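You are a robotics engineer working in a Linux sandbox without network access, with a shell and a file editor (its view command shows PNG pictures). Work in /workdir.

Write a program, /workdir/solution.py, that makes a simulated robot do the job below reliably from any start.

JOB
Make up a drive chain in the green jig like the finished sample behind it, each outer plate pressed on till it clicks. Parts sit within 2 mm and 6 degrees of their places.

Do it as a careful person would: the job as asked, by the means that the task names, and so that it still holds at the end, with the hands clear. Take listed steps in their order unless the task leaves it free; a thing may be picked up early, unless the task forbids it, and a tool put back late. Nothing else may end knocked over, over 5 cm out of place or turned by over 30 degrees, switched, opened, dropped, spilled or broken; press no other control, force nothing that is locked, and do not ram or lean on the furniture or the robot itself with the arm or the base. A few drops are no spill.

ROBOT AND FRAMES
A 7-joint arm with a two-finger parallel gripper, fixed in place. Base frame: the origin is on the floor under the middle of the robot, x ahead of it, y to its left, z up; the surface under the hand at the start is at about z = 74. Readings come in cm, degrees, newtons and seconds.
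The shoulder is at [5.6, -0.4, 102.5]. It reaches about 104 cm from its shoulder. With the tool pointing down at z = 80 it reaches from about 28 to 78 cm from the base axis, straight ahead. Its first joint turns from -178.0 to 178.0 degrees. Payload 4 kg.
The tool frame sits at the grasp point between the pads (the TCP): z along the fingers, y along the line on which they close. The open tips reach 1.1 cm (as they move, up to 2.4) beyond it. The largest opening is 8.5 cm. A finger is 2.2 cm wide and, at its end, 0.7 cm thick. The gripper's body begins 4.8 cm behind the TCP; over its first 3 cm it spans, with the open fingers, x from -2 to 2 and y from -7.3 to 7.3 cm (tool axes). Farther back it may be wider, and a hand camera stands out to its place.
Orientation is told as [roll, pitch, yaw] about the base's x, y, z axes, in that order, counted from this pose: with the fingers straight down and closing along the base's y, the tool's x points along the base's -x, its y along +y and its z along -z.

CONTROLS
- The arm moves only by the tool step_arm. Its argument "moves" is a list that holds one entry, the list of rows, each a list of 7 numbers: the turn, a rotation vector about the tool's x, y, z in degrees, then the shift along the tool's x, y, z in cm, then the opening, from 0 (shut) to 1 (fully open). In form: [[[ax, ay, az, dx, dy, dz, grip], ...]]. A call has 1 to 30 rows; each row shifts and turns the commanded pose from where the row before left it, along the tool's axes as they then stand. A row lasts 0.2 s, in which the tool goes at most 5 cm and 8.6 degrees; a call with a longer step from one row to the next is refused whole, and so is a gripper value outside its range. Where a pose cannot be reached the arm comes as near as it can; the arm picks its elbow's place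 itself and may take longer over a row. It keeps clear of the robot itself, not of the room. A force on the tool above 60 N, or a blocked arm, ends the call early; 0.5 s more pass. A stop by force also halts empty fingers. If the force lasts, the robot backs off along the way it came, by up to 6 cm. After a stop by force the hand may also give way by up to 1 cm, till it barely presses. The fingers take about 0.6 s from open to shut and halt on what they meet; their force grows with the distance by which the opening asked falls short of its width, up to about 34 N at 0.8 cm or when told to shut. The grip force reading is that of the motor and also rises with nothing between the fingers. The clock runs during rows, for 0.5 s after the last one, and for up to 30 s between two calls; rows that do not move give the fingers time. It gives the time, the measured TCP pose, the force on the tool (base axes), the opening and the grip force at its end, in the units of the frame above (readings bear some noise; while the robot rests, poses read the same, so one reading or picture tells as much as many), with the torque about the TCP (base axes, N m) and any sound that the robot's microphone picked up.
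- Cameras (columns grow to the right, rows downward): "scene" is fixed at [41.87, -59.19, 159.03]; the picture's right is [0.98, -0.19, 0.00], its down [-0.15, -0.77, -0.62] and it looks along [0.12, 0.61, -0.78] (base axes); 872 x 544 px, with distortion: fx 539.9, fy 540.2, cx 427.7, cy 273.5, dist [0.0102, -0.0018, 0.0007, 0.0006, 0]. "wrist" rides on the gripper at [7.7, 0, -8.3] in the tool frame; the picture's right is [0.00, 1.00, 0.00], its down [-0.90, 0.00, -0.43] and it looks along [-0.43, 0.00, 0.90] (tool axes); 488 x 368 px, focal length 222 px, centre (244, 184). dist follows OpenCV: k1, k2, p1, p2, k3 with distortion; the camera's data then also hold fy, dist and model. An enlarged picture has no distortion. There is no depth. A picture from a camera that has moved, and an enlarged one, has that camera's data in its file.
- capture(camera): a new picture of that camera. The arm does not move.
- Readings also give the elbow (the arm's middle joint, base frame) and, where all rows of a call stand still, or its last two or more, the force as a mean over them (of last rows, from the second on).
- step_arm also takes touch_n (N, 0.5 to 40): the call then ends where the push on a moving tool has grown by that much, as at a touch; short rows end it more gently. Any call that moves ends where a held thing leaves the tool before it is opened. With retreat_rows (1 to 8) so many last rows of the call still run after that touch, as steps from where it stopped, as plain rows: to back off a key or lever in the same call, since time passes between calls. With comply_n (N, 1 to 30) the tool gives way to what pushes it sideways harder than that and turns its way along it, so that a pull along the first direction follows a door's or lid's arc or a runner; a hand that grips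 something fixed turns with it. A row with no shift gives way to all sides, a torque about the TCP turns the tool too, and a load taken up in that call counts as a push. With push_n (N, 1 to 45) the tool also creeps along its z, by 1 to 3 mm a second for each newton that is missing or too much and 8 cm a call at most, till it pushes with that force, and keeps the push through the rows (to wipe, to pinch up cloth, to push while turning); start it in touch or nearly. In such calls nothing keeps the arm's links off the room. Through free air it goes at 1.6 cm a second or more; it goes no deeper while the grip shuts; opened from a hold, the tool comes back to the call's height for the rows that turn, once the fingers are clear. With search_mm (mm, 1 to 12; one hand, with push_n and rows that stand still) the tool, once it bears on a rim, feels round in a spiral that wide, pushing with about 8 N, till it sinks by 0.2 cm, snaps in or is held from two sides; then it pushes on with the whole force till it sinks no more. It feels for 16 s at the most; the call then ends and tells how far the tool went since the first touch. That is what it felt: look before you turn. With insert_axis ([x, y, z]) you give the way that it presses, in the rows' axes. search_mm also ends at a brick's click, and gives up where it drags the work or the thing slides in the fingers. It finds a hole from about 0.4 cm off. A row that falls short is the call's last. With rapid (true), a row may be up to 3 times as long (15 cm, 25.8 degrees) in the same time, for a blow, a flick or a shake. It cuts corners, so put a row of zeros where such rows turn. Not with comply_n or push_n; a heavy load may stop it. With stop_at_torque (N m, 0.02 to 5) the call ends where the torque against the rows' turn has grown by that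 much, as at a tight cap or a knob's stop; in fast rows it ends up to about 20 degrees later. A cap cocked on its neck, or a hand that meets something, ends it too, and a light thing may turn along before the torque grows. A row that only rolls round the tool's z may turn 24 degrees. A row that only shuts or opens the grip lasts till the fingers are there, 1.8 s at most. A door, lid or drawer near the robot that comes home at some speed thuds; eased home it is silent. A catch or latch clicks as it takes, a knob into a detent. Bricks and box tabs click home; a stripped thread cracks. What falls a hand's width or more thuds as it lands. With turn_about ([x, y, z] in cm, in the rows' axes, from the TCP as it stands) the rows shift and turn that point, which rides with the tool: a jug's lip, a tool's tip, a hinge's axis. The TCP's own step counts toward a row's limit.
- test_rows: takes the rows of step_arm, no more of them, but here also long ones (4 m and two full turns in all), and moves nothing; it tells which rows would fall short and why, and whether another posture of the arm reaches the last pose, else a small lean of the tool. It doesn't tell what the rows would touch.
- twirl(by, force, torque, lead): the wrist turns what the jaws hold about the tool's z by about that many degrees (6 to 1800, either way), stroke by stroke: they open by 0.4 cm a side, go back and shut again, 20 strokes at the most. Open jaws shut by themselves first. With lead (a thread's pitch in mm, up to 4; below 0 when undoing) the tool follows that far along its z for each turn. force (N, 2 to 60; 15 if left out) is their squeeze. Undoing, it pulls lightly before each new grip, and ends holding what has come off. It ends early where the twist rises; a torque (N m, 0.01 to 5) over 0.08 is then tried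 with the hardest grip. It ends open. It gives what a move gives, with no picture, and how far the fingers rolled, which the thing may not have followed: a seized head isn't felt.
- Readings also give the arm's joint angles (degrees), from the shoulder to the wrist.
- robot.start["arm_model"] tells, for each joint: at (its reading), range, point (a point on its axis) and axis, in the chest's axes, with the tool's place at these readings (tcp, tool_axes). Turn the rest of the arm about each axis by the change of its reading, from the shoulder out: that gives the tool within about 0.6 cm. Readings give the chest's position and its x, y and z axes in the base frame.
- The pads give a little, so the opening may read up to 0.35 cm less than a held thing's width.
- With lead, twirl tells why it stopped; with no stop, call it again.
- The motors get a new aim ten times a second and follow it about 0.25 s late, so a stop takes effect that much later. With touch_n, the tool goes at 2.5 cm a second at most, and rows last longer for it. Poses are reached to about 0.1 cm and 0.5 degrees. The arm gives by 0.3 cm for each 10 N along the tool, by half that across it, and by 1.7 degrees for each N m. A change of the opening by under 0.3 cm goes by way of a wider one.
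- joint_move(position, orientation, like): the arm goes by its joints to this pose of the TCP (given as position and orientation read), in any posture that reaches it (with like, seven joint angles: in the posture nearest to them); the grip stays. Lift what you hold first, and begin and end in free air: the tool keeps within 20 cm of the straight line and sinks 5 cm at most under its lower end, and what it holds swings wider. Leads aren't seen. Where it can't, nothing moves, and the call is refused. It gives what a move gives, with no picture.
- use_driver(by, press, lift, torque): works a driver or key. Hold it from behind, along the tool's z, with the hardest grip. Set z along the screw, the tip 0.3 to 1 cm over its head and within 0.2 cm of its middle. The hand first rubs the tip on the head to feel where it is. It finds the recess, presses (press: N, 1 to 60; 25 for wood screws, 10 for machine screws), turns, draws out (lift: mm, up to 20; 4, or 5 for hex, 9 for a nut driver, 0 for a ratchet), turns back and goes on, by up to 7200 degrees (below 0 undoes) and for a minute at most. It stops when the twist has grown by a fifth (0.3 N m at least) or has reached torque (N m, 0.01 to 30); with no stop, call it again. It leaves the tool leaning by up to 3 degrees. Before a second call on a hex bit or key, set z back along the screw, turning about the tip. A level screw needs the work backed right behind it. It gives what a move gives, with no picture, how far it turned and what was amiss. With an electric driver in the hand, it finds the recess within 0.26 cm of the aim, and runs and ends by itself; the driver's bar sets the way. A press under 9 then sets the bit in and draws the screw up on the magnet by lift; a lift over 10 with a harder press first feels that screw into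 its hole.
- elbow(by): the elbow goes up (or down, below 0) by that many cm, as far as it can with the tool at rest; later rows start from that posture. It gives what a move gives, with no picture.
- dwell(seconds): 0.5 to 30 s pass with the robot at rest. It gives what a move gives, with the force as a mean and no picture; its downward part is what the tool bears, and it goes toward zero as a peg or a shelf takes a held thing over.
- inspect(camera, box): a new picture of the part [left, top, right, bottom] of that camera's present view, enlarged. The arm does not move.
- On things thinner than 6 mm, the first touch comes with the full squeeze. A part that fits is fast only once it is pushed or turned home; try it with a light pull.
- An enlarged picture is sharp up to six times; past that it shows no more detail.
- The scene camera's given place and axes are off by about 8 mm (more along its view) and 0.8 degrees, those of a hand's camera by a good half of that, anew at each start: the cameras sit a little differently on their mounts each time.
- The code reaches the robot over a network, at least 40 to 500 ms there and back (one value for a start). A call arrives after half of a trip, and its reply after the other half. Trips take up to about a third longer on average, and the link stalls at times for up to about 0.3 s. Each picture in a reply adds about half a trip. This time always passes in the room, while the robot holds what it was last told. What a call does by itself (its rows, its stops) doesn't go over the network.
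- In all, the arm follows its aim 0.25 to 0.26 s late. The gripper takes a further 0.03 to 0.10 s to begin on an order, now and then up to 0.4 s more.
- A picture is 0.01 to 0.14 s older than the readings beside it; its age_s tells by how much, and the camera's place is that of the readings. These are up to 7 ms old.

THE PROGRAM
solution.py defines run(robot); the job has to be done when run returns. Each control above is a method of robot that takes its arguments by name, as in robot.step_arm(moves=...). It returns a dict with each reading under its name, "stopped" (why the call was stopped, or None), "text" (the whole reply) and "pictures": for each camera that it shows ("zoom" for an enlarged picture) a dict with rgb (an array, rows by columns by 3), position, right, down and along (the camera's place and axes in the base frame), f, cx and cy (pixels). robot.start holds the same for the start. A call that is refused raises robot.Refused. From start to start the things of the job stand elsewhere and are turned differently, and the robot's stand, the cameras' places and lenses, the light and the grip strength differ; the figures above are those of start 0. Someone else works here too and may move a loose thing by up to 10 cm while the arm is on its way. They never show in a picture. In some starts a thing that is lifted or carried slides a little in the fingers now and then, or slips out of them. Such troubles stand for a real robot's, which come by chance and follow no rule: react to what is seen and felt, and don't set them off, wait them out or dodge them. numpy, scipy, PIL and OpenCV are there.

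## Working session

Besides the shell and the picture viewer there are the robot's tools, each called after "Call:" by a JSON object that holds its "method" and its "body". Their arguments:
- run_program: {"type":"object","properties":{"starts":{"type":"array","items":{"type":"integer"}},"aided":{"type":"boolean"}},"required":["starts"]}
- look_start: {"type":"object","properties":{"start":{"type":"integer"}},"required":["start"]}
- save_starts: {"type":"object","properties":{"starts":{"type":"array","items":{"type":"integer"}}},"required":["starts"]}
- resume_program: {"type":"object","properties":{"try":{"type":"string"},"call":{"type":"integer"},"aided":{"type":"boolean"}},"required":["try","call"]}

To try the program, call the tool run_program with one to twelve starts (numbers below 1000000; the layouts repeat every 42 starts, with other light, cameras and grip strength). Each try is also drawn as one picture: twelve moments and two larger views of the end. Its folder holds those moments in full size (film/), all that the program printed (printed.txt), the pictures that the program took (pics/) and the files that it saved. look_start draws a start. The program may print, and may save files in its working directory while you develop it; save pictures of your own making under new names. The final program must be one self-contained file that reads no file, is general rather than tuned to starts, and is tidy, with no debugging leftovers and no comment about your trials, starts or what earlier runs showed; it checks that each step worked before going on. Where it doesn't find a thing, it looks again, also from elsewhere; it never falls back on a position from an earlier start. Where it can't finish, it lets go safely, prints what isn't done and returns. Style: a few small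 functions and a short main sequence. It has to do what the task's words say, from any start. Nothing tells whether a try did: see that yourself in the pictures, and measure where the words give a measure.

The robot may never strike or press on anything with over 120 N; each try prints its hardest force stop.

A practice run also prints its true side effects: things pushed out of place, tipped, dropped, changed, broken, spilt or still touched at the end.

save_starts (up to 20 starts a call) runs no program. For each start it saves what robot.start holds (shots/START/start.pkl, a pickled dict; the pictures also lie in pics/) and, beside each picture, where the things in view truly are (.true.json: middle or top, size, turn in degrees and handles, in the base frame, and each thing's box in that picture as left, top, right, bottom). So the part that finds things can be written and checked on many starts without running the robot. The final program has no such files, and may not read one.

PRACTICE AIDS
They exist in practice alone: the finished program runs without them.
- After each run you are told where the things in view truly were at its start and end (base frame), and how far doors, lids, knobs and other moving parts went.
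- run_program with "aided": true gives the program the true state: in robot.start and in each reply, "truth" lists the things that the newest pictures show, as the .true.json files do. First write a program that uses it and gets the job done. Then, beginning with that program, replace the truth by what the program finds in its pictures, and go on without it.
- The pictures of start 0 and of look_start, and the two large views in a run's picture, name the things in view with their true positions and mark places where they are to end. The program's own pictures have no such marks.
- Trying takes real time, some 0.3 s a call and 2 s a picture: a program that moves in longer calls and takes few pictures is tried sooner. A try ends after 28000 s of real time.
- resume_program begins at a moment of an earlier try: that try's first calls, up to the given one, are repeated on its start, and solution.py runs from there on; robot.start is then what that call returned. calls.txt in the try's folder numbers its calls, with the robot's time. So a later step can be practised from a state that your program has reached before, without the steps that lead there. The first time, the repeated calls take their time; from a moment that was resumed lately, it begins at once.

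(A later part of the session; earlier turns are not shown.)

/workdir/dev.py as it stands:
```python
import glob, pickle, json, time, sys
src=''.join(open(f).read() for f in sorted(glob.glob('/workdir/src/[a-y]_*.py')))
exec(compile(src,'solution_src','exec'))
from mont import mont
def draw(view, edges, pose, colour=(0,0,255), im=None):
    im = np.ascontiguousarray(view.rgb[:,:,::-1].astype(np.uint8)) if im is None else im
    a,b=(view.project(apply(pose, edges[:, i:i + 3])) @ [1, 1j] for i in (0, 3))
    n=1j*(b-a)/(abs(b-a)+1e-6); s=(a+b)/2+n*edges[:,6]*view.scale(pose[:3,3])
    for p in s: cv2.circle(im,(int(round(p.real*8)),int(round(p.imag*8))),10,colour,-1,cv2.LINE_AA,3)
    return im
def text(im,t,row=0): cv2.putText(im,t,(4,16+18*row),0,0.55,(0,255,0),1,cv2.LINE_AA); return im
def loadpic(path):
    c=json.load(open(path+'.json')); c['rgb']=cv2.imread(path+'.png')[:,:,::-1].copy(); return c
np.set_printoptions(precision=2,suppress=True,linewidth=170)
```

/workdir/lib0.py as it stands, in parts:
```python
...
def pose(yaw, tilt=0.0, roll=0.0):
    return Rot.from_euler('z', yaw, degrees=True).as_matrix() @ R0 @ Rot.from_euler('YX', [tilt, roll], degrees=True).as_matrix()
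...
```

```bash
cd /workdir; sh() { awk -v a=$2 -v b=$3 '{n=substr($0,2,4)+0} n>=a && n<=b' runs/012_start$1/log.txt | grep -v 'match scan' | sed 's/  */ /g; s/; the commanded pose.*//; s/mean force.*//; s/F \[[^]]*\]//' | cut -c1-200; echo; }; for x in "10 213 213" "10 351 351" "20 358 358" "20 492 492" "24 346 346" "3 86 86" "7 85 85" "2 496 496"; do sh $x | grep match; done; sh 8 298 338; grep -h "match seat\|match fit" runs/012_start6/log.txt | sed 's/  */ /g' | cut -c1-200 | sed -n 1,24p
```

```text
[ 351 493.9] match take roller link 0.44 off [ 0.37 -0.67 0. -11.32 0. 0. ] at [ 71.68 -15.17 74. -64.25] TRUE d[ 0.52 0.77 -0.02] yaw -8.0 tilt 0 z [74.0, 75.4]
[ 346 477.3] match take roller link 0.40 off [-0.01 0.66 0. 8.1 0. 0. ] at [ 67.52 -11.02 74. -55.34] TRUE d[-0.32 -0.48 -0.02] yaw -18.0 tilt 0 z [74.0, 75.4]
[ 496 872.3] match take outer plate 0.42 off [-0.41 -0.95 0. 0.24 0. 0. ] at [ 54.26 47.7 75.2 -83.14] TRUE d[ 0.04 -0.1 -0.31] yaw -83.0 tilt 44 z [74.4, 75.7]
[ 298 435.4] . 20 [80.02, -14.66, 84.48]  w 2.74 j7 -31.6 
[ 299 435.4] match take roller link 0.78 off [ 0.06 -0.03 0. -1.11 0. 0. ] at [ 82.54 -16.95 74. -42.9 ] TRUE d[-0.04 0.05 -0.02] yaw 138.0 tilt 0 z [74.0, 75.4]
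[ 300 437.4] . 2 [81.37, -15.98, 79.29]  w 2.74 j7 -33.1 
[ 301 438.2] . 1 {'comply_n': 25} [81.48, -15.92, 79.49]  w 2.74 j7 -33.1 
[ 302 440.1] . 6 {'touch_n': 6} [82.07, -16.55, 77.04]  w 2.74 j7 -33.1 
[ 303 441.2] . 1 [82.12, -16.54, 77.09]  w 1.81 j7 -33.2 
[ 304 442.2] . 2 [82.13, -16.46, 78.01]  w 1.81 j7 -33.1 
[ 305 443.2] . 1 [81.48, -15.9, 80.54]  w 0.01 j7 -33.0 
[ 305 443.2] < take cost 24.0 held [ -0.47 -0.02 3.06 -0.14 -20.1 179.86]
[ 305 443.2] > set_down roller link
[ 306 444.2] . 2 [81.46, -15.96, 81.15]  w 0.01 j7 -33.0 stopped in row 2: the held thing left the tool
[ 306 444.2] > take roller link
[ 307 445.4] . 2 [81.33, -15.91, 84.38]  w 4.65 j7 -32.7 
[ 308 447.4] . 7 [85.66, -15.71, 84.47]  w 4.65 j7 15.0 
[ 309 448.3] . 1 [85.76, -15.66, 84.17]  w 4.65 j7 14.9 
[ 310 448.3] match take roller link 0.76 off [-0.05 -0.06 0. -0.13 0. 0. ] at [ 89.8 -15.83 74. 88.46] TRUE d[-0.1 0.03 -0.02] yaw -91.0 tilt 0 z [74.0, 75.4]
[ 311 450.1] . 2 [88.06, -15.8, 79.22]  w 4.65 j7 14.5 
[ 312 452.1] . 6 {'touch_n': 6} [89.12, -15.82, 76.87]  w 4.71 j7 14.1 
[ 313 453.7] . 1 [89.09, -15.82, 76.81]  w 3.68 j7 14.1 
[ 314 454.9] . 3 [89.09, -15.8, 77.85]  w 3.68 j7 14.0 
[ 315 455.8] . 1 [87.98, -15.77, 79.89]  w 3.68 j7 14.4 
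[ 315 455.8] < take cost 26.0 held [ -0.59 -0.01 2.89 -89.97 -0.01 -155. ]
[ 315 455.8] > set_down roller link
[ 316 456.9] . 2 [87.81, -15.72, 84.75]  w 3.68 j7 13.8 
[ 317 459.6] . 10 [60.82, -18.81, 84.49]  w 3.68 j7 20.3 
[ 318 460.8] . 3 [60.72, -18.96, 77.87]  w 3.68 j7 22.0 
[ 319 463.1] . 8 {'touch_n': 3} [60.7, -18.84, 76.81]  w 3.68 j7 21.8 stopped in row 8: the force on the tool changed by as much as was asked
[ 320 464.1] . 1 [60.69, -18.83, 76.81]  w 4.58 j7 21.8 
[ 321 465.2] . 2 [59.37, -18.73, 79.5]  w 4.58 j7 21.8 
[ 321 465.2] > take roller link
[ 322 466.2] . 2 [59.33, -18.58, 84.58]  w 2.68 j7 20.6 
[ 323 469.9] . 15 [61.44, -18.93, 84.43]  w 2.68 j7 -64.1 
[ 324 470.7] . 1 [61.33, -19.11, 84.48]  w 2.68 j7 -63.8 
[ 325 470.7] match take roller link 0.89 off [ 0.04 -0. 0. -0.19 0. 0. ] at [ 61.36 -18.96 74. 80.25] TRUE d[-0.06 -0.04 -0.02] yaw -100.0 tilt 0 z [74.0, 75.4]
[ 326 472.5] . 2 [61.36, -18.98, 79.28]  w 2.68 j7 -62.6 
[ 327 474.1] . 5 {'touch_n': 6} [61.44, -18.94, 76.89]  w 2.68 j7 -62.1 
[ 328 475.0] . 1 {'comply_n': 25} [61.33, -18.98, 76.84]  w 2.68 j7 -62.0 
[ 329 476.4] . 1 [61.31, -18.99, 76.85]  w 1.8 j7 -62.4 
[ 330 477.5] . 2 [61.3, -19.0, 77.89]  w 1.8 j7 -62.6 
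[ 331 478.4] . 1 [61.19, -19.03, 80.25]  w 0.66 j7 -63.2 
[ 331 478.4] < take cost 0.0 held [ -0.02 0. 2.84 180. 0. 180. ]
[ 331 478.4] > seat roller link
[ 332 479.4] . 2 [61.45, -18.95, 82.33]  w 0.0 j7 -63.8 stopped in row 2: the held thing left the tool
[ 332 479.4] < seat False
[ 332 479.4] > fetch roller link
[ 333 480.9] . 1 [61.35, -18.96, 82.03]  w 8.53 j7 -63.8 
[ 334 481.7] . 1 [61.37, -18.87, 84.7]  w 8.53 j7 -64.5 
[ 335 487.2] . 24 [61.15, 15.92, 101.83]  w 8.53 j7 67.7 
[ 336 488.0] . 1 [61.13, 15.95, 102.1]  w 8.53 j7 67.6 
[ 338 490.2] . 6 [61.17, -2.05, 101.94]  w 8.53 j7 85.9 

[ 88 131.8] match seat pin link 0.40 off [ 0.1 -0.05 0.23 -1.39 5.84 0.63] at [69.21 19.7 77.54 88.58] TRUE d[-0.02 -0.32 -0.26] yaw -90.0 tilt 0 z [77.3, 79.5]
[ 93 147.1] match fit pin link 0.59 off [-0.06 -0.01 -0.12 0.04 0.7 -2.06] at [ 69.12 19.64 76.28 -90.13] TRUE d[-0.16 0.07 0.1 ] yaw -90.0 tilt 0 z [76.4, 78.6]
[ 106 165.7] match seat pin link 0.34 off [-0.22 0.02 0.16 -4. -5.8 -1.23] at [ 69.14 16.01 77.46 -94.01] TRUE d[-0.07 -0.33 -0.27] yaw -90.0 tilt 0 z [77.1, 79.4]
[ 111 177.9] match fit pin link 0.63 off [-0.1 -0.07 0.05 0.09 0.55 -0.76] at [ 69.06 15.87 76.45 -90.09] TRUE d[-0.07 -0.06 -0.07] yaw -90.0 tilt 0 z [76.4, 78.6]
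[ 129 201.3] match seat pin link 0.41 off [ 0.08 -0.07 0.35 -0.61 8.78 -0.08] at [69.15 12.01 77.56 89.32] TRUE d[-0.06 -0.38 -0.37] yaw 90.0 tilt 0 z [77.2, 79.4]
[ 134 219.0] match fit pin link 0.65 off [-0.04 -0.04 -0.06 0.42 1.02 -1.17] at [ 69.07 12.01 76.34 -89.75] TRUE d[-0.1 0.01 0.04] yaw 90.0 tilt 0 z [76.4, 78.6]
[ 164 262.2] match seat pin link 0.36 off [ 0.08 -0.07 0.43 -2.03 9.95 1.11] at [69.23 8.2 77.71 87.89] TRUE d[-0.06 -0.4 -0.42] yaw 90.0 tilt 0 z [77.3, 79.5]
[ 169 280.8] match fit pin link 0.67 off [-0.04 -0.03 -0.05 0.96 1.3 -1.26] at [ 69.07 8.19 76.35 -89.21] TRUE d[-0.09 0.03 0.03] yaw 91.0 tilt 0 z [76.4, 78.6]
[ 205 328.5] match seat pin link 0.37 off [-0.21 -0.02 0.23 -3.9 -5.6 -1.77] at [ 69.1 4.51 77.41 -94.31] TRUE d[-0.04 -0.31 -0.22] yaw -90.0 tilt 0 z [77.1, 79.4]
[ 209 333.6] match fit pin link 0.58 off [-0.1 0.02 0.04 -0.1 0.68 -1.51] at [ 69.11 4.44 76.44 -90.27] TRUE d[-0.14 -0.03 -0.06] yaw -90.0 tilt 0 z [76.4, 78.6]
[ 226 354.3] match seat roller link 0.74 off [-0.05 -0.11 -0.09 -0.42 -0.45 1.64] at [69.22 21.47 79.06 89.58] TRUE d[-0.14 0.04 0.13] yaw -90.0 tilt 0 z [79.2, 80.7]
[ 230 360.4] match fit roller link 0.56 off [ 0.08 0.3 0.39 0.45 -12. 12. ] at [ 69.44 21.41 77.03 -89.72] TRUE d[-0.29 -0.06 -0.31] yaw -90.0 tilt 0 z [76.6, 78.1]
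[ 244 381.5] match seat roller link 0.68 off [-0.22 -0.08 -0.56 -0.57 1.44 -0.19] at [69.22 17.41 78.75 89.33] TRUE d[-0.12 0.17 0.24] yaw -90.0 tilt 0 z [79.0, 80.4]
[ 248 388.0] match fit roller link 0.52 off [ 0.34 -0.02 -0.01 0.1 -9.14 -1.13] at [ 69.1 17.34 76.63 -90.07] TRUE d[-0.12 0.24 0.06] yaw -90.0 tilt 0 z [76.6, 78.1]
[ 262 409.1] match seat roller link 0.71 off [-0.03 -0.13 -0.43 -0.52 -0.06 -1.6 ] at [69.28 13.8 78.88 89.18] TRUE d[-0.16 0. 0.11] yaw -90.0 tilt 0 z [78.9, 80.4]
[ 267 418.4] match fit roller link 0.48 off [ 0.14 0.17 0.1 -0.15 -4.73 6.17] at [ 69.28 13.73 76.74 -90.32] TRUE d[-0.21 0.21 -0.04] yaw -90.0 tilt 0 z [76.6, 78.1]
[ 282 439.8] match seat roller link 0.62 off [-0.12 -0.03 -0.15 0.47 0.73 2.1 ] at [69.14 9.99 79.1 90.07] TRUE d[-0.07 0.1 0.18] yaw 90.0 tilt 0 z [79.3, 80.7]
[ 287 452.6] match fit roller link 0.46 off [ 0.07 0.27 0.22 -0.65 -3.81 11.72] at [ 69.38 9.99 76.86 -90.82] TRUE d[-0.23 0.06 -0.16] yaw 90.0 tilt 0 z [76.6, 78.1]
[ 300 470.9] match seat roller link 0.69 off [-0.11 -0.09 -0.09 -0.41 -0.37 -0.32] at [69.22 6.13 79.23 89.29] TRUE d[-0.12 -0.03 0.06] yaw 90.0 tilt 0 z [79.3, 80.7]
[ 304 477.9] match fit roller link 0.52 off [ 0.33 -0.06 0. 0.21 -9.5 -3.75] at [ 69.03 5.92 76.64 -89.96] TRUE d[-0.08 0.17 0.06] yaw 90.0 tilt 0 z [76.6, 78.1]
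[ 337 523.0] match seat roller link 0.74 off [-0.2 -0.02 -0.3 0.38 0.39 0.4 ] at [ 69.11 2.65 78.93 -89.82] TRUE d[ 0. -0.14 0.25] yaw -90.0 tilt 0 z [79.2, 80.6]
[ 341 530.4] match fit roller link 0.41 off [ 0.41 -0.26 0.57 -3.65 12. -9.22] at [ 68.82 2.03 77.21 -93.82] TRUE d[ 0.07 0.62 -0.5 ] yaw -90.0 tilt 0 z [76.6, 78.1]
[ 355 550.4] match seat outer plate 0.76 off [ 0.22 0.12 -0.24 0.08 -2.15 -2.5 ] at [ 69.22 19.4 78.95 -89.93] TRUE d[-0.13 0.1 0.24] yaw 90.0 tilt 0 z [79.2, 79.4]
[ 359 555.4] match fit outer plate 0.85 off [-0.01 -0.03 0.01 -0.14 -1.06 0.46] at [ 69.11 19.6 78.08 -90.32] TRUE d[-0.11 0. 0.1 ] yaw 90.0 tilt 0 z [78.2, 78.4]
```

```bash
cd /workdir; cat > sh.sh <<'EOF'
awk -v a=$2 -v b=$3 '{n=substr($0,2,4)+0} n>=a && n<=b' /workdir/runs/$1/log.txt | grep -v 'match scan' | sed 's/  */ /g; s/; the commanded pose.*//; s/mean force: \[[^]]*\]//; s/stopped in row [0-9]*: the force on.*/TOUCH/' | cut -c1-${4:-200}; echo
EOF
sh sh.sh 012_start10 203 213; sh sh.sh 012_start20 348 358;  sh sh.sh 012_start3 76 86; sh sh.sh 012_start7 76 85 | grep match; grep -h '< calibrate' runs/01[12]*/log.txt | cut -c15-
```

```text
[ 203 297.1] . 2 [56.25, -23.47, 79.22] F [0.2, -0.3, -0.7] w 2.7 j7 -13.4 
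[ 204 297.9] . 1 {'comply_n': 25} [56.2, -23.64, 79.37] F [0.7, 0.3, 0.0] w 2.7 j7 -13.0 
[ 205 298.8] . 1 {'comply_n': 25} [56.3, -23.51, 79.47] F [-0.2, 0.0, -0.3] w 2.7 j7 -13.4 
[ 206 299.6] . 1 {'comply_n': 25} [56.29, -23.52, 79.48] F [0.1, 0.2, 0.3] w 2.7 j7 -13.2 
[ 207 300.5] . 1 {'comply_n': 25} [56.15, -23.58, 79.37] F [-0.3, -0.4, 0.0] w 2.7 j7 -13.0 
[ 208 301.4] . 1 {'comply_n': 25} [56.28, -23.48, 79.37] F [0.2, 0.4, -0.2] w 2.7 j7 -13.5 
[ 209 303.2] . 6 {'touch_n': 6} [56.26, -23.63, 76.98] F [0.3, -0.3, 0.0] w 2.7 j7 -12.6 
[ 210 304.1] . 1 {'comply_n': 25} [56.29, -23.55, 76.85] F [0.7, -0.2, 0.0] w 2.7 j7 -12.0 
[ 211 305.2] . 1 [56.28, -23.56, 76.83] F [-0.1, 0.1, -0.4] w 0.02 j7 -12.0 
[ 212 306.2] . 1 [56.29, -23.56, 76.84] F [-0.2, 0.3, -0.7] w 2.68 j7 -12.0 
[ 213 307.2] . 1 [56.15, -23.43, 79.43] F [0.2, 0.1, -0.2] w 2.68 j7 -13.6 
[ 213 307.2] < take cost 0.0 held None
[ 213 307.2] > take roller link

[ 348 465.2] . 1 [29.35, -61.12, 84.42] F [-0.4, 0.2, -0.4] w 4.33 j7 -52.9 
[ 349 468.3] . 12 [36.95, -47.02, 84.57] F [0.1, 0.6, 0.8] w 4.33 j7 13.8 
[ 350 469.2] . 1 [36.97, -47.01, 84.47] F [0.9, 0.5, -0.7] w 4.33 j7 13.9 
[ 351 469.2] match take outer plate 1.19 off [-0.02 -0.05 0. -0.06 0. 0. ] at [ 36.41 -46.46 75.2 41.64] TRUE d[ 0.09 -0.04 -0.02] yaw -138.0 tilt 0 z [75.2, 75.4]
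[ 352 470.8] . 2 [36.68, -46.85, 80.15] F [-0.8, 0.0, 0.8] w 4.33 j7 14.7 
[ 353 472.6] . 6 {'touch_n': 6} [36.48, -46.55, 77.44] F [1.6, -0.3, 1.4] w 4.38 j7 14.6 
[ 354 473.4] . 1 {'comply_n': 25} [36.48, -46.55, 77.44] F [1.0, 0.1, 2.8] w 4.38 j7 14.6 
[ 355 474.2] . 1 {'comply_n': 25} [36.49, -46.56, 77.44] F [-2.1, 0.7, 4.2] w 4.38 j7 14.2 
[ 356 475.4] . 1 [36.69, -46.71, 77.82] F [-0.3, -0.4, 8.7] w 0.0 j7 14.2 
[ 357 477.0] . 1 [36.67, -46.69, 77.83] F [-0.2, -0.9, 0.0] w 4.41 j7 14.2 
[ 358 477.9] . 1 [36.58, -46.65, 79.65] F [-0.3, -0.1, -1.1] w 4.41 j7 14.6 
[ 358 477.9] < take cost 21.0 held None
[ 358 477.9] > take outer plate

[ 76 126.9] . 2 [41.7, 1.84, 79.56] F [0.0, -0.6, 0.6] w 1.87 j7 4.6 
[ 77 127.9] . 1 {'comply_n': 25} [41.81, 1.81, 79.61] F [-0.1, -0.8, 1.0] w 1.87 j7 5.0 
[ 78 129.8] . 6 {'touch_n': 6} [41.94, 1.68, 77.01] F [1.1, 0.4, 0.9] w 1.87 j7 3.8 
[ 79 130.8] . 1 {'comply_n': 25} [41.72, 1.75, 77.02] F [0.0, -0.1, 0.2] w 1.87 j7 3.7 
[ 80 131.8] . 1 {'comply_n': 25} [41.8, 1.85, 77.03] F [0.1, 0.5, -0.7] w 1.87 j7 3.6 
[ 81 132.7] . 1 {'comply_n': 25} [41.72, 1.74, 77.01] F [0.1, -0.2, 0.1] w 1.87 j7 4.3 
[ 82 133.6] . 1 {'comply_n': 25} [41.87, 1.74, 76.98] F [0.5, 0.0, 1.3] w 1.87 j7 4.0 
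[ 83 134.6] . 1 {'comply_n': 25} [41.74, 1.81, 76.97] F [0.0, 0.0, 0.0] w 1.87 j7 4.2 
[ 84 135.7] . 1 [41.77, 1.8, 76.98] F [0.2, 0.2, -0.5] w 0.0 j7 4.2 
[ 85 136.8] . 1 [41.77, 1.79, 76.98] F [-1.0, -0.2, -0.7] w 1.9 j7 4.2 
[ 86 137.9] . 1 [41.8, 1.71, 79.67] F [-0.7, 0.6, 0.5] w 1.9 j7 4.7 
[ 86 137.9] < take cost 0.0 held None
[ 86 137.9] > take pin link

[ 77 128.8] match take pin link 0.91 off [ 0.05 0.03 0. -0.01 0. 0. ] at [57.42 21.91 74. 31.02] TRUE d[-0.02 -0.01 -0.02] yaw -149.0 tilt 0 z [74.0, 76.2]
< calibrate jig [69.009, 1.963, 74.0, -90.011] mount [-0.16 -0.05 -0.27 -0.02 -0.07  0.25]
< calibrate jig [64.086, 7.0, 74.0, -89.955] mount [ 0.24 -0.47  0.41 -0.29 -0.17  0.03]
< calibrate jig [64.056, 6.981, 74.0, -89.978] mount [ 0.14 -0.58 -0.59 -0.05  0.03  0.16]
< calibrate jig [69.107, 12.004, 74.0, -89.97] mount [ 0.36 -0.06  1.05 -0.26  0.33  0.61]
< calibrate jig [69.013, 11.997, 74.0, -90.004] mount [ 0.24 -0.16  0.14 -0.04 -0.17  0.16]
< calibrate jig [64.075, 36.969, 74.0, -89.991] mount [-0.01 -0.1   0.61  0.17  0.06 -0.03]
< calibrate jig [36.076, -54.432, 74.0, -135.013] mount [-0.55 -0.27 -0.55  0.55 -0.15 -0.14]
< calibrate jig [69.073, 12.044, 74.0, -89.984] mount [-0.08 -0.27 -0.4  -0.01  0.35 -0.14]
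< calibrate jig [64.061, 1.955, 74.0, -89.99] mount [-0.15  0.39  0.44  0.52 -0.48 -0.18]
< calibrate jig [36.118, -54.471, 74.0, -135.032] mount [-0.11 -0.35  0.91 -0.32 -0.17  0.33]
< calibrate jig [64.08, 16.994, 74.0, -90.015] mount [-0.35  0.16  0.54 -0.14 -0.11  0.83]
< calibrate jig [69.112, 11.964, 74.0, -90.172] mount [-0.11 -0.13  1.17  0.3   0.14  0.36]
< calibrate jig [69.07, -2.972, 74.0, -89.956] mount [ 0.14  0.23 -0.32  0.75  0.1   0.05]
< calibrate jig [69.099, 6.997, 74.0, -90.059] mount [ 0.11  0.1  -0.43 -0.37 -0.15  0.27]
```

```bash
cd /workdir && cat build.sh && wc -l src/*.py harness.py dev.py && cat src/a_base.py src/b_view.py src/c_match.py
```

```text
cd /workdir; cat src/[a-y]_*.py $1 > solution.py; python3 -c "import solution" && rm -f log.txt; wc -l solution.py
   86 src/a_base.py
   74 src/b_view.py
   82 src/c_match.py
   96 src/d_arm.py
   67 src/e_jig.py
  110 src/f_survey.py
   87 src/g_plan.py
  146 src/h_work.py
   66 harness.py
   14 dev.py
  828 total
"""Make up a roller chain in the jig: pin links first, then roller links, then the outer plates.

Poses are 4x4 matrices, lengths are in cm and angles in degrees. A part's frame lies in the middle
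of its underside, x along it. The jig's frame lies on the table under the middle pocket, x along
the chain and y toward the finished sample.
"""
from collections import namedtuple
from itertools import product

import cv2
import numpy as np
from numpy.linalg import inv, norm
from scipy.ndimage import gaussian_filter1d, map_coordinates
from scipy.optimize import least_squares
from scipy.spatial.transform import Rotation

TABLE_Z = 74.0
PITCH = 1.905
PLATE = 0.23                        # thickness of every side plate
POCKET_Z, WALL_Z = 2.4, 2.64        # pocket floor and rim above the table
LABEL = np.array([0, -2.45, 0.82])  # middle of the yellow label in the jig's frame
LABEL_HALF = np.array([12.0, 0.66])
RIB_Z = 1.2                         # the outer plates lie this high on their rail
TIP = 2.41                          # the fingertips reach this far past the TCP
FULL_OPENING = 8.5
FINGER_ROW = 215                    # the fingers show below this row of the wrist picture
SHOULDER = np.array([6.0, 0.0, 102.5])
REACH, HAND = 72.2, 30.95           # shoulder to wrist, wrist to TCP
CRUISE_Z = TABLE_Z + 10.5           # TCP height that clears everything on the table
DOWN = np.diag([-1.0, 1.0, -1.0, 1.0])


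class Trouble(Exception):
    """A step did not work out."""


# ---------------------------------------------------------------- geometry

def shift(x=0.0, y=0.0, z=0.0):
    pose = np.eye(4)
    pose[:3, 3] = x, y, z
    return pose


def turn(yaw=0.0, pitch=0.0, roll=0.0):
    pose = np.eye(4)
    pose[:3, :3] = Rotation.from_euler('ZYX', [yaw, pitch, roll], degrees=True).as_matrix()
    return pose


def poses_from(numbers):
    """Poses from rows of x, y, z, yaw, pitch, roll."""
    poses = np.tile(np.eye(4), (len(numbers), 1, 1))
    poses[:, :3, :3] = Rotation.from_euler('ZYX', numbers[:, 3:], degrees=True).as_matrix()
    poses[:, :3, 3] = numbers[:, :3]
    return poses


def numbers_of(pose):
    return np.r_[pose[:3, 3], Rotation.from_matrix(pose[:3, :3]).as_euler('ZYX', degrees=True)]


def apply(pose, points):
    """The points moved by a pose, or by each of a stack of poses."""
    points = np.asarray(points, float)
    moved = points.reshape(-1, 3) @ np.swapaxes(pose[..., :3, :3], -1, -2) + pose[..., None, :3, 3]
    return moved.reshape(pose.shape[:-2] + points.shape)


def wrap(angle, period=360):
    return (angle + period / 2) % period - period / 2


def heading(vector):
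    return np.degrees(np.arctan2(vector[1], vector[0]))


def apart(a, b):
    """Level distance between two poses."""
    return norm(a[:2, 3] - b[:2, 3])


def corners(low, high):
    return np.array(list(product(*zip(low, high))), float)


# ---------------------------------------------------------------- pictures

class View:
    """A picture and where its camera stood."""

    def __init__(self, picture, mount):
        axes = np.column_stack([picture['right'], picture['down'], picture['along']])
        self.told = shift(*picture['position'])
        self.told[:3, :3] = Rotation.from_matrix(axes).as_matrix()
        self.pose = self.told @ mount
        self.rgb = picture['rgb'].astype(np.float32)
        self.f = picture['f']
        self.centre = np.array([picture['cx'], picture['cy']]) - 0.5

    def project(self, points):
        seen = apply(inv(self.pose), points)
        return seen[..., :2] / np.maximum(seen[..., 2:], 0.01) * self.f + self.centre

    def on_plane(self, pixels, z):
        flat = (np.asarray(pixels, float) - self.centre) / self.f
        rays = np.concatenate([flat, np.ones_like(flat[..., :1])], -1) @ self.pose[:3, :3].T
        return self.pose[:3, 3] + rays * (z - self.pose[2, 3]) / np.minimum(rays[..., 2:], -0.01)

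    def scale(self, point):
        """Pixels to the cm at that point."""
        return self.f / max(apply(inv(self.pose), point)[2], 1.0)

    def tints(self):
        """How green, yellow and blue each pixel is beside the grey table, and how bright."""
        smooth = cv2.GaussianBlur(self.rgb, (0, 0), 0.7)
        lit = smooth[smooth.sum(2) > np.percentile(smooth.sum(2), 35)]
        r, g, b = np.moveaxis(smooth / np.median(lit, axis=0), 2, 0)
        level = (r + g + b) / 3
        green = np.minimum(g - r, 2 * (g - b)) / (level + 0.15)
        yellow = (np.minimum(r, 1.2 * g) - b) / (level + 0.15)
        blue = (b - np.maximum(r, g)) / (level + 0.15)
        return green, yellow, blue, level


def table_grid(xs, ys, z):
    return np.stack(np.meshgrid(xs, ys, [z], indexing='ij'), -1)[:, :, 0]


def spot_jig(view):
    """The best fit of a green base with a yellow strip in a picture: (score, pose)."""
    tints = [np.clip(tint / full - 0.3, 0, 1) for tint, full in zip(view.tints(), (0.2, 0.5))]

    def from_above(grid):
        pixels = np.clip(view.project(grid), -9, 9999).astype(np.float32)
        return [cv2.remap(tint, pixels, None, cv2.INTER_LINEAR) for tint in tints]

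    span, near = np.arange(-100, 100, 0.5), np.arange(-16, 16.1, 0.4)
    green, yellow = from_above(table_grid(span, span, TABLE_Z))
    both = cv2.GaussianBlur(cv2.blur(green, (9, 9)) * cv2.blur(yellow, (9, 9)), (0, 0), 10)
    i, j = np.unravel_index(both.argmax(), both.shape)
    grid = table_grid(span[i] + np.arange(-28, 28, 0.4), span[j] + np.arange(-28, 28, 0.4),
                      TABLE_Z + LABEL[2])
    green, yellow = from_above(grid)
    best = (0.0, None)
    for yaw in range(0, 360, 3):
        x, y, _ = np.moveaxis(apply(turn(-yaw), table_grid(near, near, 0)), 2, 0)
        base = (abs(x) < 14.4) & (abs(y) < 3.4)
        strip = (abs(x) < LABEL_HALF[0]) & (abs(y - LABEL[1]) < LABEL_HALF[1])
        frame = base & ~strip & ((abs(x) > 12) | (abs(y) > 1.3))
        around = (abs(x) < 16) & (abs(y) < 5) & ~base
        scores = [cv2.filter2D(tint, -1, np.float32(inside / inside.sum() - around / around.sum()))
                  for tint, inside in ((green, frame), (yellow, strip))]
        score = np.sqrt(np.maximum(scores[0], 0) * np.maximum(scores[1], 0))
        i, j = np.unravel_index(score.argmax(), score.shape)
        if score[i, j] > best[0]:
            best = (score[i, j], shift(*grid[i, j, :2], TABLE_Z) @ turn(yaw))
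    return best



# ---------------------------------------------------------------- the parts and their looks

def strokes(points, aside=0.0):
    """Edge pieces between successive points: start, end and sideways offset of a round flank."""
    return np.column_stack([points[:-1], points[1:], np.full(len(points) - 1, aside)])


def arc(x, y, z, radius, start, end, pieces):
    angles = np.radians(np.linspace(start, end, pieces + 1))
    return strokes([x, y, z] + radius * np.column_stack([np.cos(angles), np.sin(angles), 0 * angles]))


def both_ends(*edges):
    half = np.vstack(edges)
    return np.vstack([half, half * [-1, -1, 1, -1, -1, 1, 1]])


def outline(lobe, waist, z):
    """One end and one flank of a side plate."""
    bend = ((PITCH / 2) ** 2 + waist ** 2 - lobe ** 2) / (2 * (lobe - waist))
    past = np.degrees(np.arcsin(PITCH / 2 / (bend + lobe)))
    return np.vstack([arc(PITCH / 2, 0, z, lobe, -90 - past, 90 + past, 20),
                      arc(0, waist + bend, z, bend, -90 - past, -90 + past, 6)])


def ring(radius, z):
    return arc(PITCH / 2, 0, z, radius, 0, 360, 16)


def flanks(radius, low, high):
    axis = np.linspace([PITCH / 2, 0, low], [PITCH / 2, 0, high], 7)
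    return np.vstack([strokes(axis, radius), strokes(axis, -radius)])


# lobe: radius of the ends; width: what the fingers hold; pinch: height at which they hold it;
# lifts: fingertip heights over its underside, best first; lead: how far it sinks into its place;
# slack: how far short of that it counts as engaged; usual: the score of a good match
Kind = namedtuple('Kind', 'name lobe height width pinch lifts lead slack usual edges')
PIN_LINK = Kind('pin link', 0.77, 2.24, 0.6, 1.9, (0.6, 1.0, 0.35, 1.5), 0.24, 0.14, 0.7,
                both_ends(outline(0.77, 0.59, PLATE), ring(0.2, 2.24), flanks(0.3, 0.4, 2.1)))
ROLLER_LINK = Kind('roller link', 0.9, 1.43, 1.8, 1.35, (0.4, 0.2, 0.6, 1.0), 2.0, 0.7, 0.75,
                   both_ends(outline(0.9, 0.69, 1.43), ring(0.325, 1.43)))
OUTER_PLATE = Kind('outer plate', 0.77, PLATE, 1.54, PLATE, (-0.24, 0.04), 0.58, 0.42, 1.0,
                   both_ends(outline(0.77, 0.59, PLATE), ring(0.315, PLATE)))


def edge_field(image, blur):
    """Each pixel's edge direction as a doubled angle, scaled by the contrast round about."""
    smooth = cv2.GaussianBlur(image, (0, 0), blur)
    across, down = (cv2.Sobel(smooth, -1, *order) * blur / 8 for order in ((1, 0), (0, 1)))
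    strength = (across ** 2 + down ** 2).mean(2)
    field = np.dstack([(across ** 2 - down ** 2).mean(2), (2 * across * down).mean(2)])
    around = 0.5 * strength + cv2.GaussianBlur(strength, (0, 0), 3 * blur) + 0.02 ** 2
    return field / around[..., None]


def edge_scores(view, field, edges, poses):
    """For each pose, how well the picture bears out the edges: near 0 for no likeness."""
    start, end = (view.project(apply(poses, edges[:, i:i + 3])) @ [1, 1j] for i in (0, 3))
    normal = 1j * (end - start) / (abs(end - start) + 1e-6)
    spots = (start + end) / 2 + normal * edges[:, 6] * view.scale(poses[0, :3, 3])
    seen = cv2.remap(field, np.float32(spots.real), np.float32(spots.imag), cv2.INTER_LINEAR)
    return ((seen @ [1, -1j]) * normal ** 2).real.mean(1)


def match(view, edges, guess, spread, tries=3000, image=None):
    """The best pose within ±spread (x, y, z, yaw, pitch, roll) of a guess: (score, pose)."""
    image = np.log(view.rgb + 12) if image is None else image
    random = np.random.default_rng(0)
    spread = np.array(spread, float)
    scale = view.scale(guess[:3, 3])
    offsets = random.uniform(-1, 1, (tries, 6)) * spread
    offsets[0] = 0
    for blur, keep in ((0.11, 60), (0.07, 30), (0.045, 15), (0.03, 8), (0.022, 4)):
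        field = edge_field(image, max(blur * scale, 0.9))
        for step in (1.2, 0.7, 0.4):
            scores = edge_scores(view, field, edges, guess @ poses_from(offsets))
            best = offsets[np.argsort(-scores)[:keep]]
            noise = random.normal(0, blur * step, (360, 6)) * [1, 1, 1, 40, 40, 40]
            offsets = np.vstack([best, np.clip(best[np.arange(360) % keep] + noise, -spread, spread)])
    return scores.max(), guess @ poses_from(best)[0]
```

```bash
cd /workdir && cat src/d_arm.py src/e_jig.py
```

```text
# ---------------------------------------------------------------- the arm

def reachable(pose):
    return norm(apply(pose, [0, 0, -HAND]) - SHOULDER, axis=-1) <= REACH


def bearing(pose):
    return heading(pose[:2, 3] - SHOULDER[:2])


def raised(pose):
    return shift(z=max(0.0, CRUISE_Z - pose[2, 3])) @ pose


def viewpoint(target, distance):
    """A tool pose that points at the target from above, leaning outward as far as it must."""
    outward = shift(*target[:3, 3]) @ turn(bearing(target))
    for lean in range(0, 60, 2):
        pose = outward @ turn(pitch=-lean) @ inv(outward) @ target @ DOWN @ shift(z=-distance)
        if reachable(pose):
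            break
    return pose


class Arm:
    """Moves the tool to poses in the base frame and takes pictures with the wrist camera."""

    def __init__(self, robot):
        self.robot = robot
        self.mount = np.eye(4)      # the wrist camera's true pose relative to the one it is told at
        self.opening = FULL_OPENING
        self.note(robot.start)

    def note(self, reply):
        self.reply = reply
        self.pose = shift(*reply['position']) @ turn(*reply['orientation'][::-1]) @ DOWN

    def play(self, rows, **options):
        """Runs rows of turn and shift; tells whether something stopped them."""
        rows = [[*map(float, row), self.opening / FULL_OPENING] for row in rows]
        for first in range(0, len(rows), 30):
            self.note(self.robot.step_arm(moves=[rows[first:first + 30]], **options))
            if self.reply['stopped']:
                return True
        return False

    def turns_to(self, goal):
        """The tool's turns to a pose, the way round that the last joint allows, and where that ends."""
        angles = Rotation.from_matrix((inv(self.pose) @ goal)[:3, :3]).as_euler('XYZ', degrees=True)
        joint = self.reply['joint angles'][6] - wrap(bearing(goal) - bearing(self.pose))
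        end = wrap(joint - angles[2])
        return np.r_[angles[:2], joint - end], end

    def move(self, goal, step=3.0, **options):
        """Goes straight to a pose; tells whether something stopped the move."""
        angles, way = self.turns_to(goal)[0], (inv(self.pose) @ goal)[:3, 3]
        count = int(max(norm(way) / step, abs(angles).sum() / 8)) + 1
        shares = np.linspace(0, 1, count + 1)[:, None]
        turned = Rotation.from_euler('XYZ', shares * angles, degrees=True)
        back = turned[:-1].inv()
        rows = np.hstack([np.degrees((back * turned[1:]).as_rotvec()), back.apply([way / count] * count)])
        return self.play(rows, **options)

    def travel(self, goal):
        """Goes to a pose by way of the cruising height."""
        for pose in (raised(self.pose), raised(goal), goal):
            if not np.allclose(pose, self.pose, atol=0.02) and self.move(pose):
                return

    def settle(self, goal):
        """Closes in on a pose nearby."""
        for _ in range(5):
            error = inv(self.pose) @ goal
            if abs(error[:2, 3]).max() < 0.06 and abs(error[2, 3]) < 0.15 and error.trace() > 3.9998:
                return
            self.move(goal, step=1.0, comply_n=25)

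    def grip(self, opening):
        self.opening = opening
        self.play([np.zeros(6)])
        return self.reply['grip_width']

    def look(self, at=None, radius=3.5):
        """The wrist camera's whole view, or the surroundings of a pose enlarged."""
        if at is None:
            return View(self.robot.capture(camera='wrist')['pictures']['wrist'], self.mount)
        camera = self.robot.start['pictures']['wrist']
        first = Arm(self.robot)
        whole = View(camera, self.mount)
        whole.pose = self.pose @ inv(first.pose) @ whole.pose
        size = np.array(camera['rgb'].shape[1::-1])
        half = size / 2 * np.clip(2 * radius * whole.scale(at[:3, 3]) / size[1], 1 / 6, 1)
        middle = np.clip(whole.project(at[:3, 3]), half, size - half)
        box = [int(edge) for edge in np.r_[middle - half, middle + half].round()]
        return View(self.robot.inspect(camera='wrist', box=box)['pictures']['zoom'], self.mount)

# ---------------------------------------------------------------- finding the jig

def label_end(jig, side):
    return jig @ shift(*LABEL) @ turn(side) @ shift(LABEL_HALF[0])


def sight_label(view, guess):
    """The pixel at which an end of the yellow label shows, or None."""
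    path = [[-2.5, 1, 0], [0, 1, 0], [0, -1, 0], [-2.5, -1, 0]] * np.array([1, LABEL_HALF[1], 1])
    edges = np.vstack([strokes(np.linspace(a, b, 21)) for a, b in zip(path, path[1:])])
    yellow = np.maximum(view.rgb[..., :2].min(2) - view.rgb[..., 2], 0) / 150
    score, pose = match(view, edges, guess, (1.8, 1.8, 0, 6, 0, 0), image=np.dstack([yellow] * 3))
    return view.project(pose[:3, 3]) if score > 0.8 else None


def find_jig(arm):
    """The jig's rough pose, from the first pictures and then from right above it."""
    guesses = [spot_jig(View(picture, np.eye(4))) for picture in arm.robot.start['pictures'].values()]
    places = [pose for score, pose in sorted(guesses, key=lambda guess: -guess[0]) if score > 0.1]
    places += [turn(angle) @ shift(60, 0, TABLE_Z) @ turn(-90) for angle in (0, 35, -35)]
    for place in places:
        arm.travel(viewpoint(place, 22))
        score, jig = spot_jig(arm.look())
        if score > 0.2:
            return jig
    raise Trouble('the jig was not found')


def feel_table(arm, jig):
    """The table's height, from a light touch on the rim of the middle pocket."""
    arm.grip(1.6)
    over = viewpoint(jig @ shift(z=WALL_Z), TIP + 1)
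    arm.travel(over)
    if not arm.move(over @ shift(z=2), step=0.15, touch_n=4):
        raise Trouble('the jig was not felt where it was seen')
    return apply(arm.pose, [0, 0, TIP])[2] - WALL_Z


def calibrate(arm, rough):
    """Sights the label's ends from near and far; sets the camera's mount and gives the jig's pose."""
    stations = [(0, 0, 21, (0, 180)), (12, 0, 9, (0,)), (0, -8, 18, (0, 180)), (-12, 0, 9, (180,))]
    sightings = []
    for spin, (x, y, distance, sides) in product((0, 180), stations):
        arm.travel(viewpoint(rough @ shift(*LABEL) @ shift(x, y) @ turn(spin), distance))
        for side in sides:
            view = arm.look(label_end(rough, side), 4)
            sightings.append((view, side, sight_label(view, label_end(rough, side))))
    sightings = [sighting for sighting in sightings if sighting[2] is not None]
    if len(sightings) < 8:
        raise Trouble("the jig's label was not made out")

    def solution(numbers):
        return poses_from(numbers[None, :6])[0], rough @ shift(*numbers[6:8]) @ turn(numbers[8])

    def misses(numbers):
        mount, jig = solution(numbers)
        found = []
        for view, side, pixel in sightings:
            view.pose, point = view.told @ mount, label_end(jig, side)[:3, 3]
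            found.append((view.project(point) - pixel) / view.scale(point))
        return np.r_[np.ravel(found), numbers[:6] * 0.01]

    fit = least_squares(misses, least_squares(misses, np.zeros(9)).x, loss='cauchy', f_scale=0.03)
    arm.mount, jig = solution(fit.x)
    arm.residuals = fit.fun
    return jig
```

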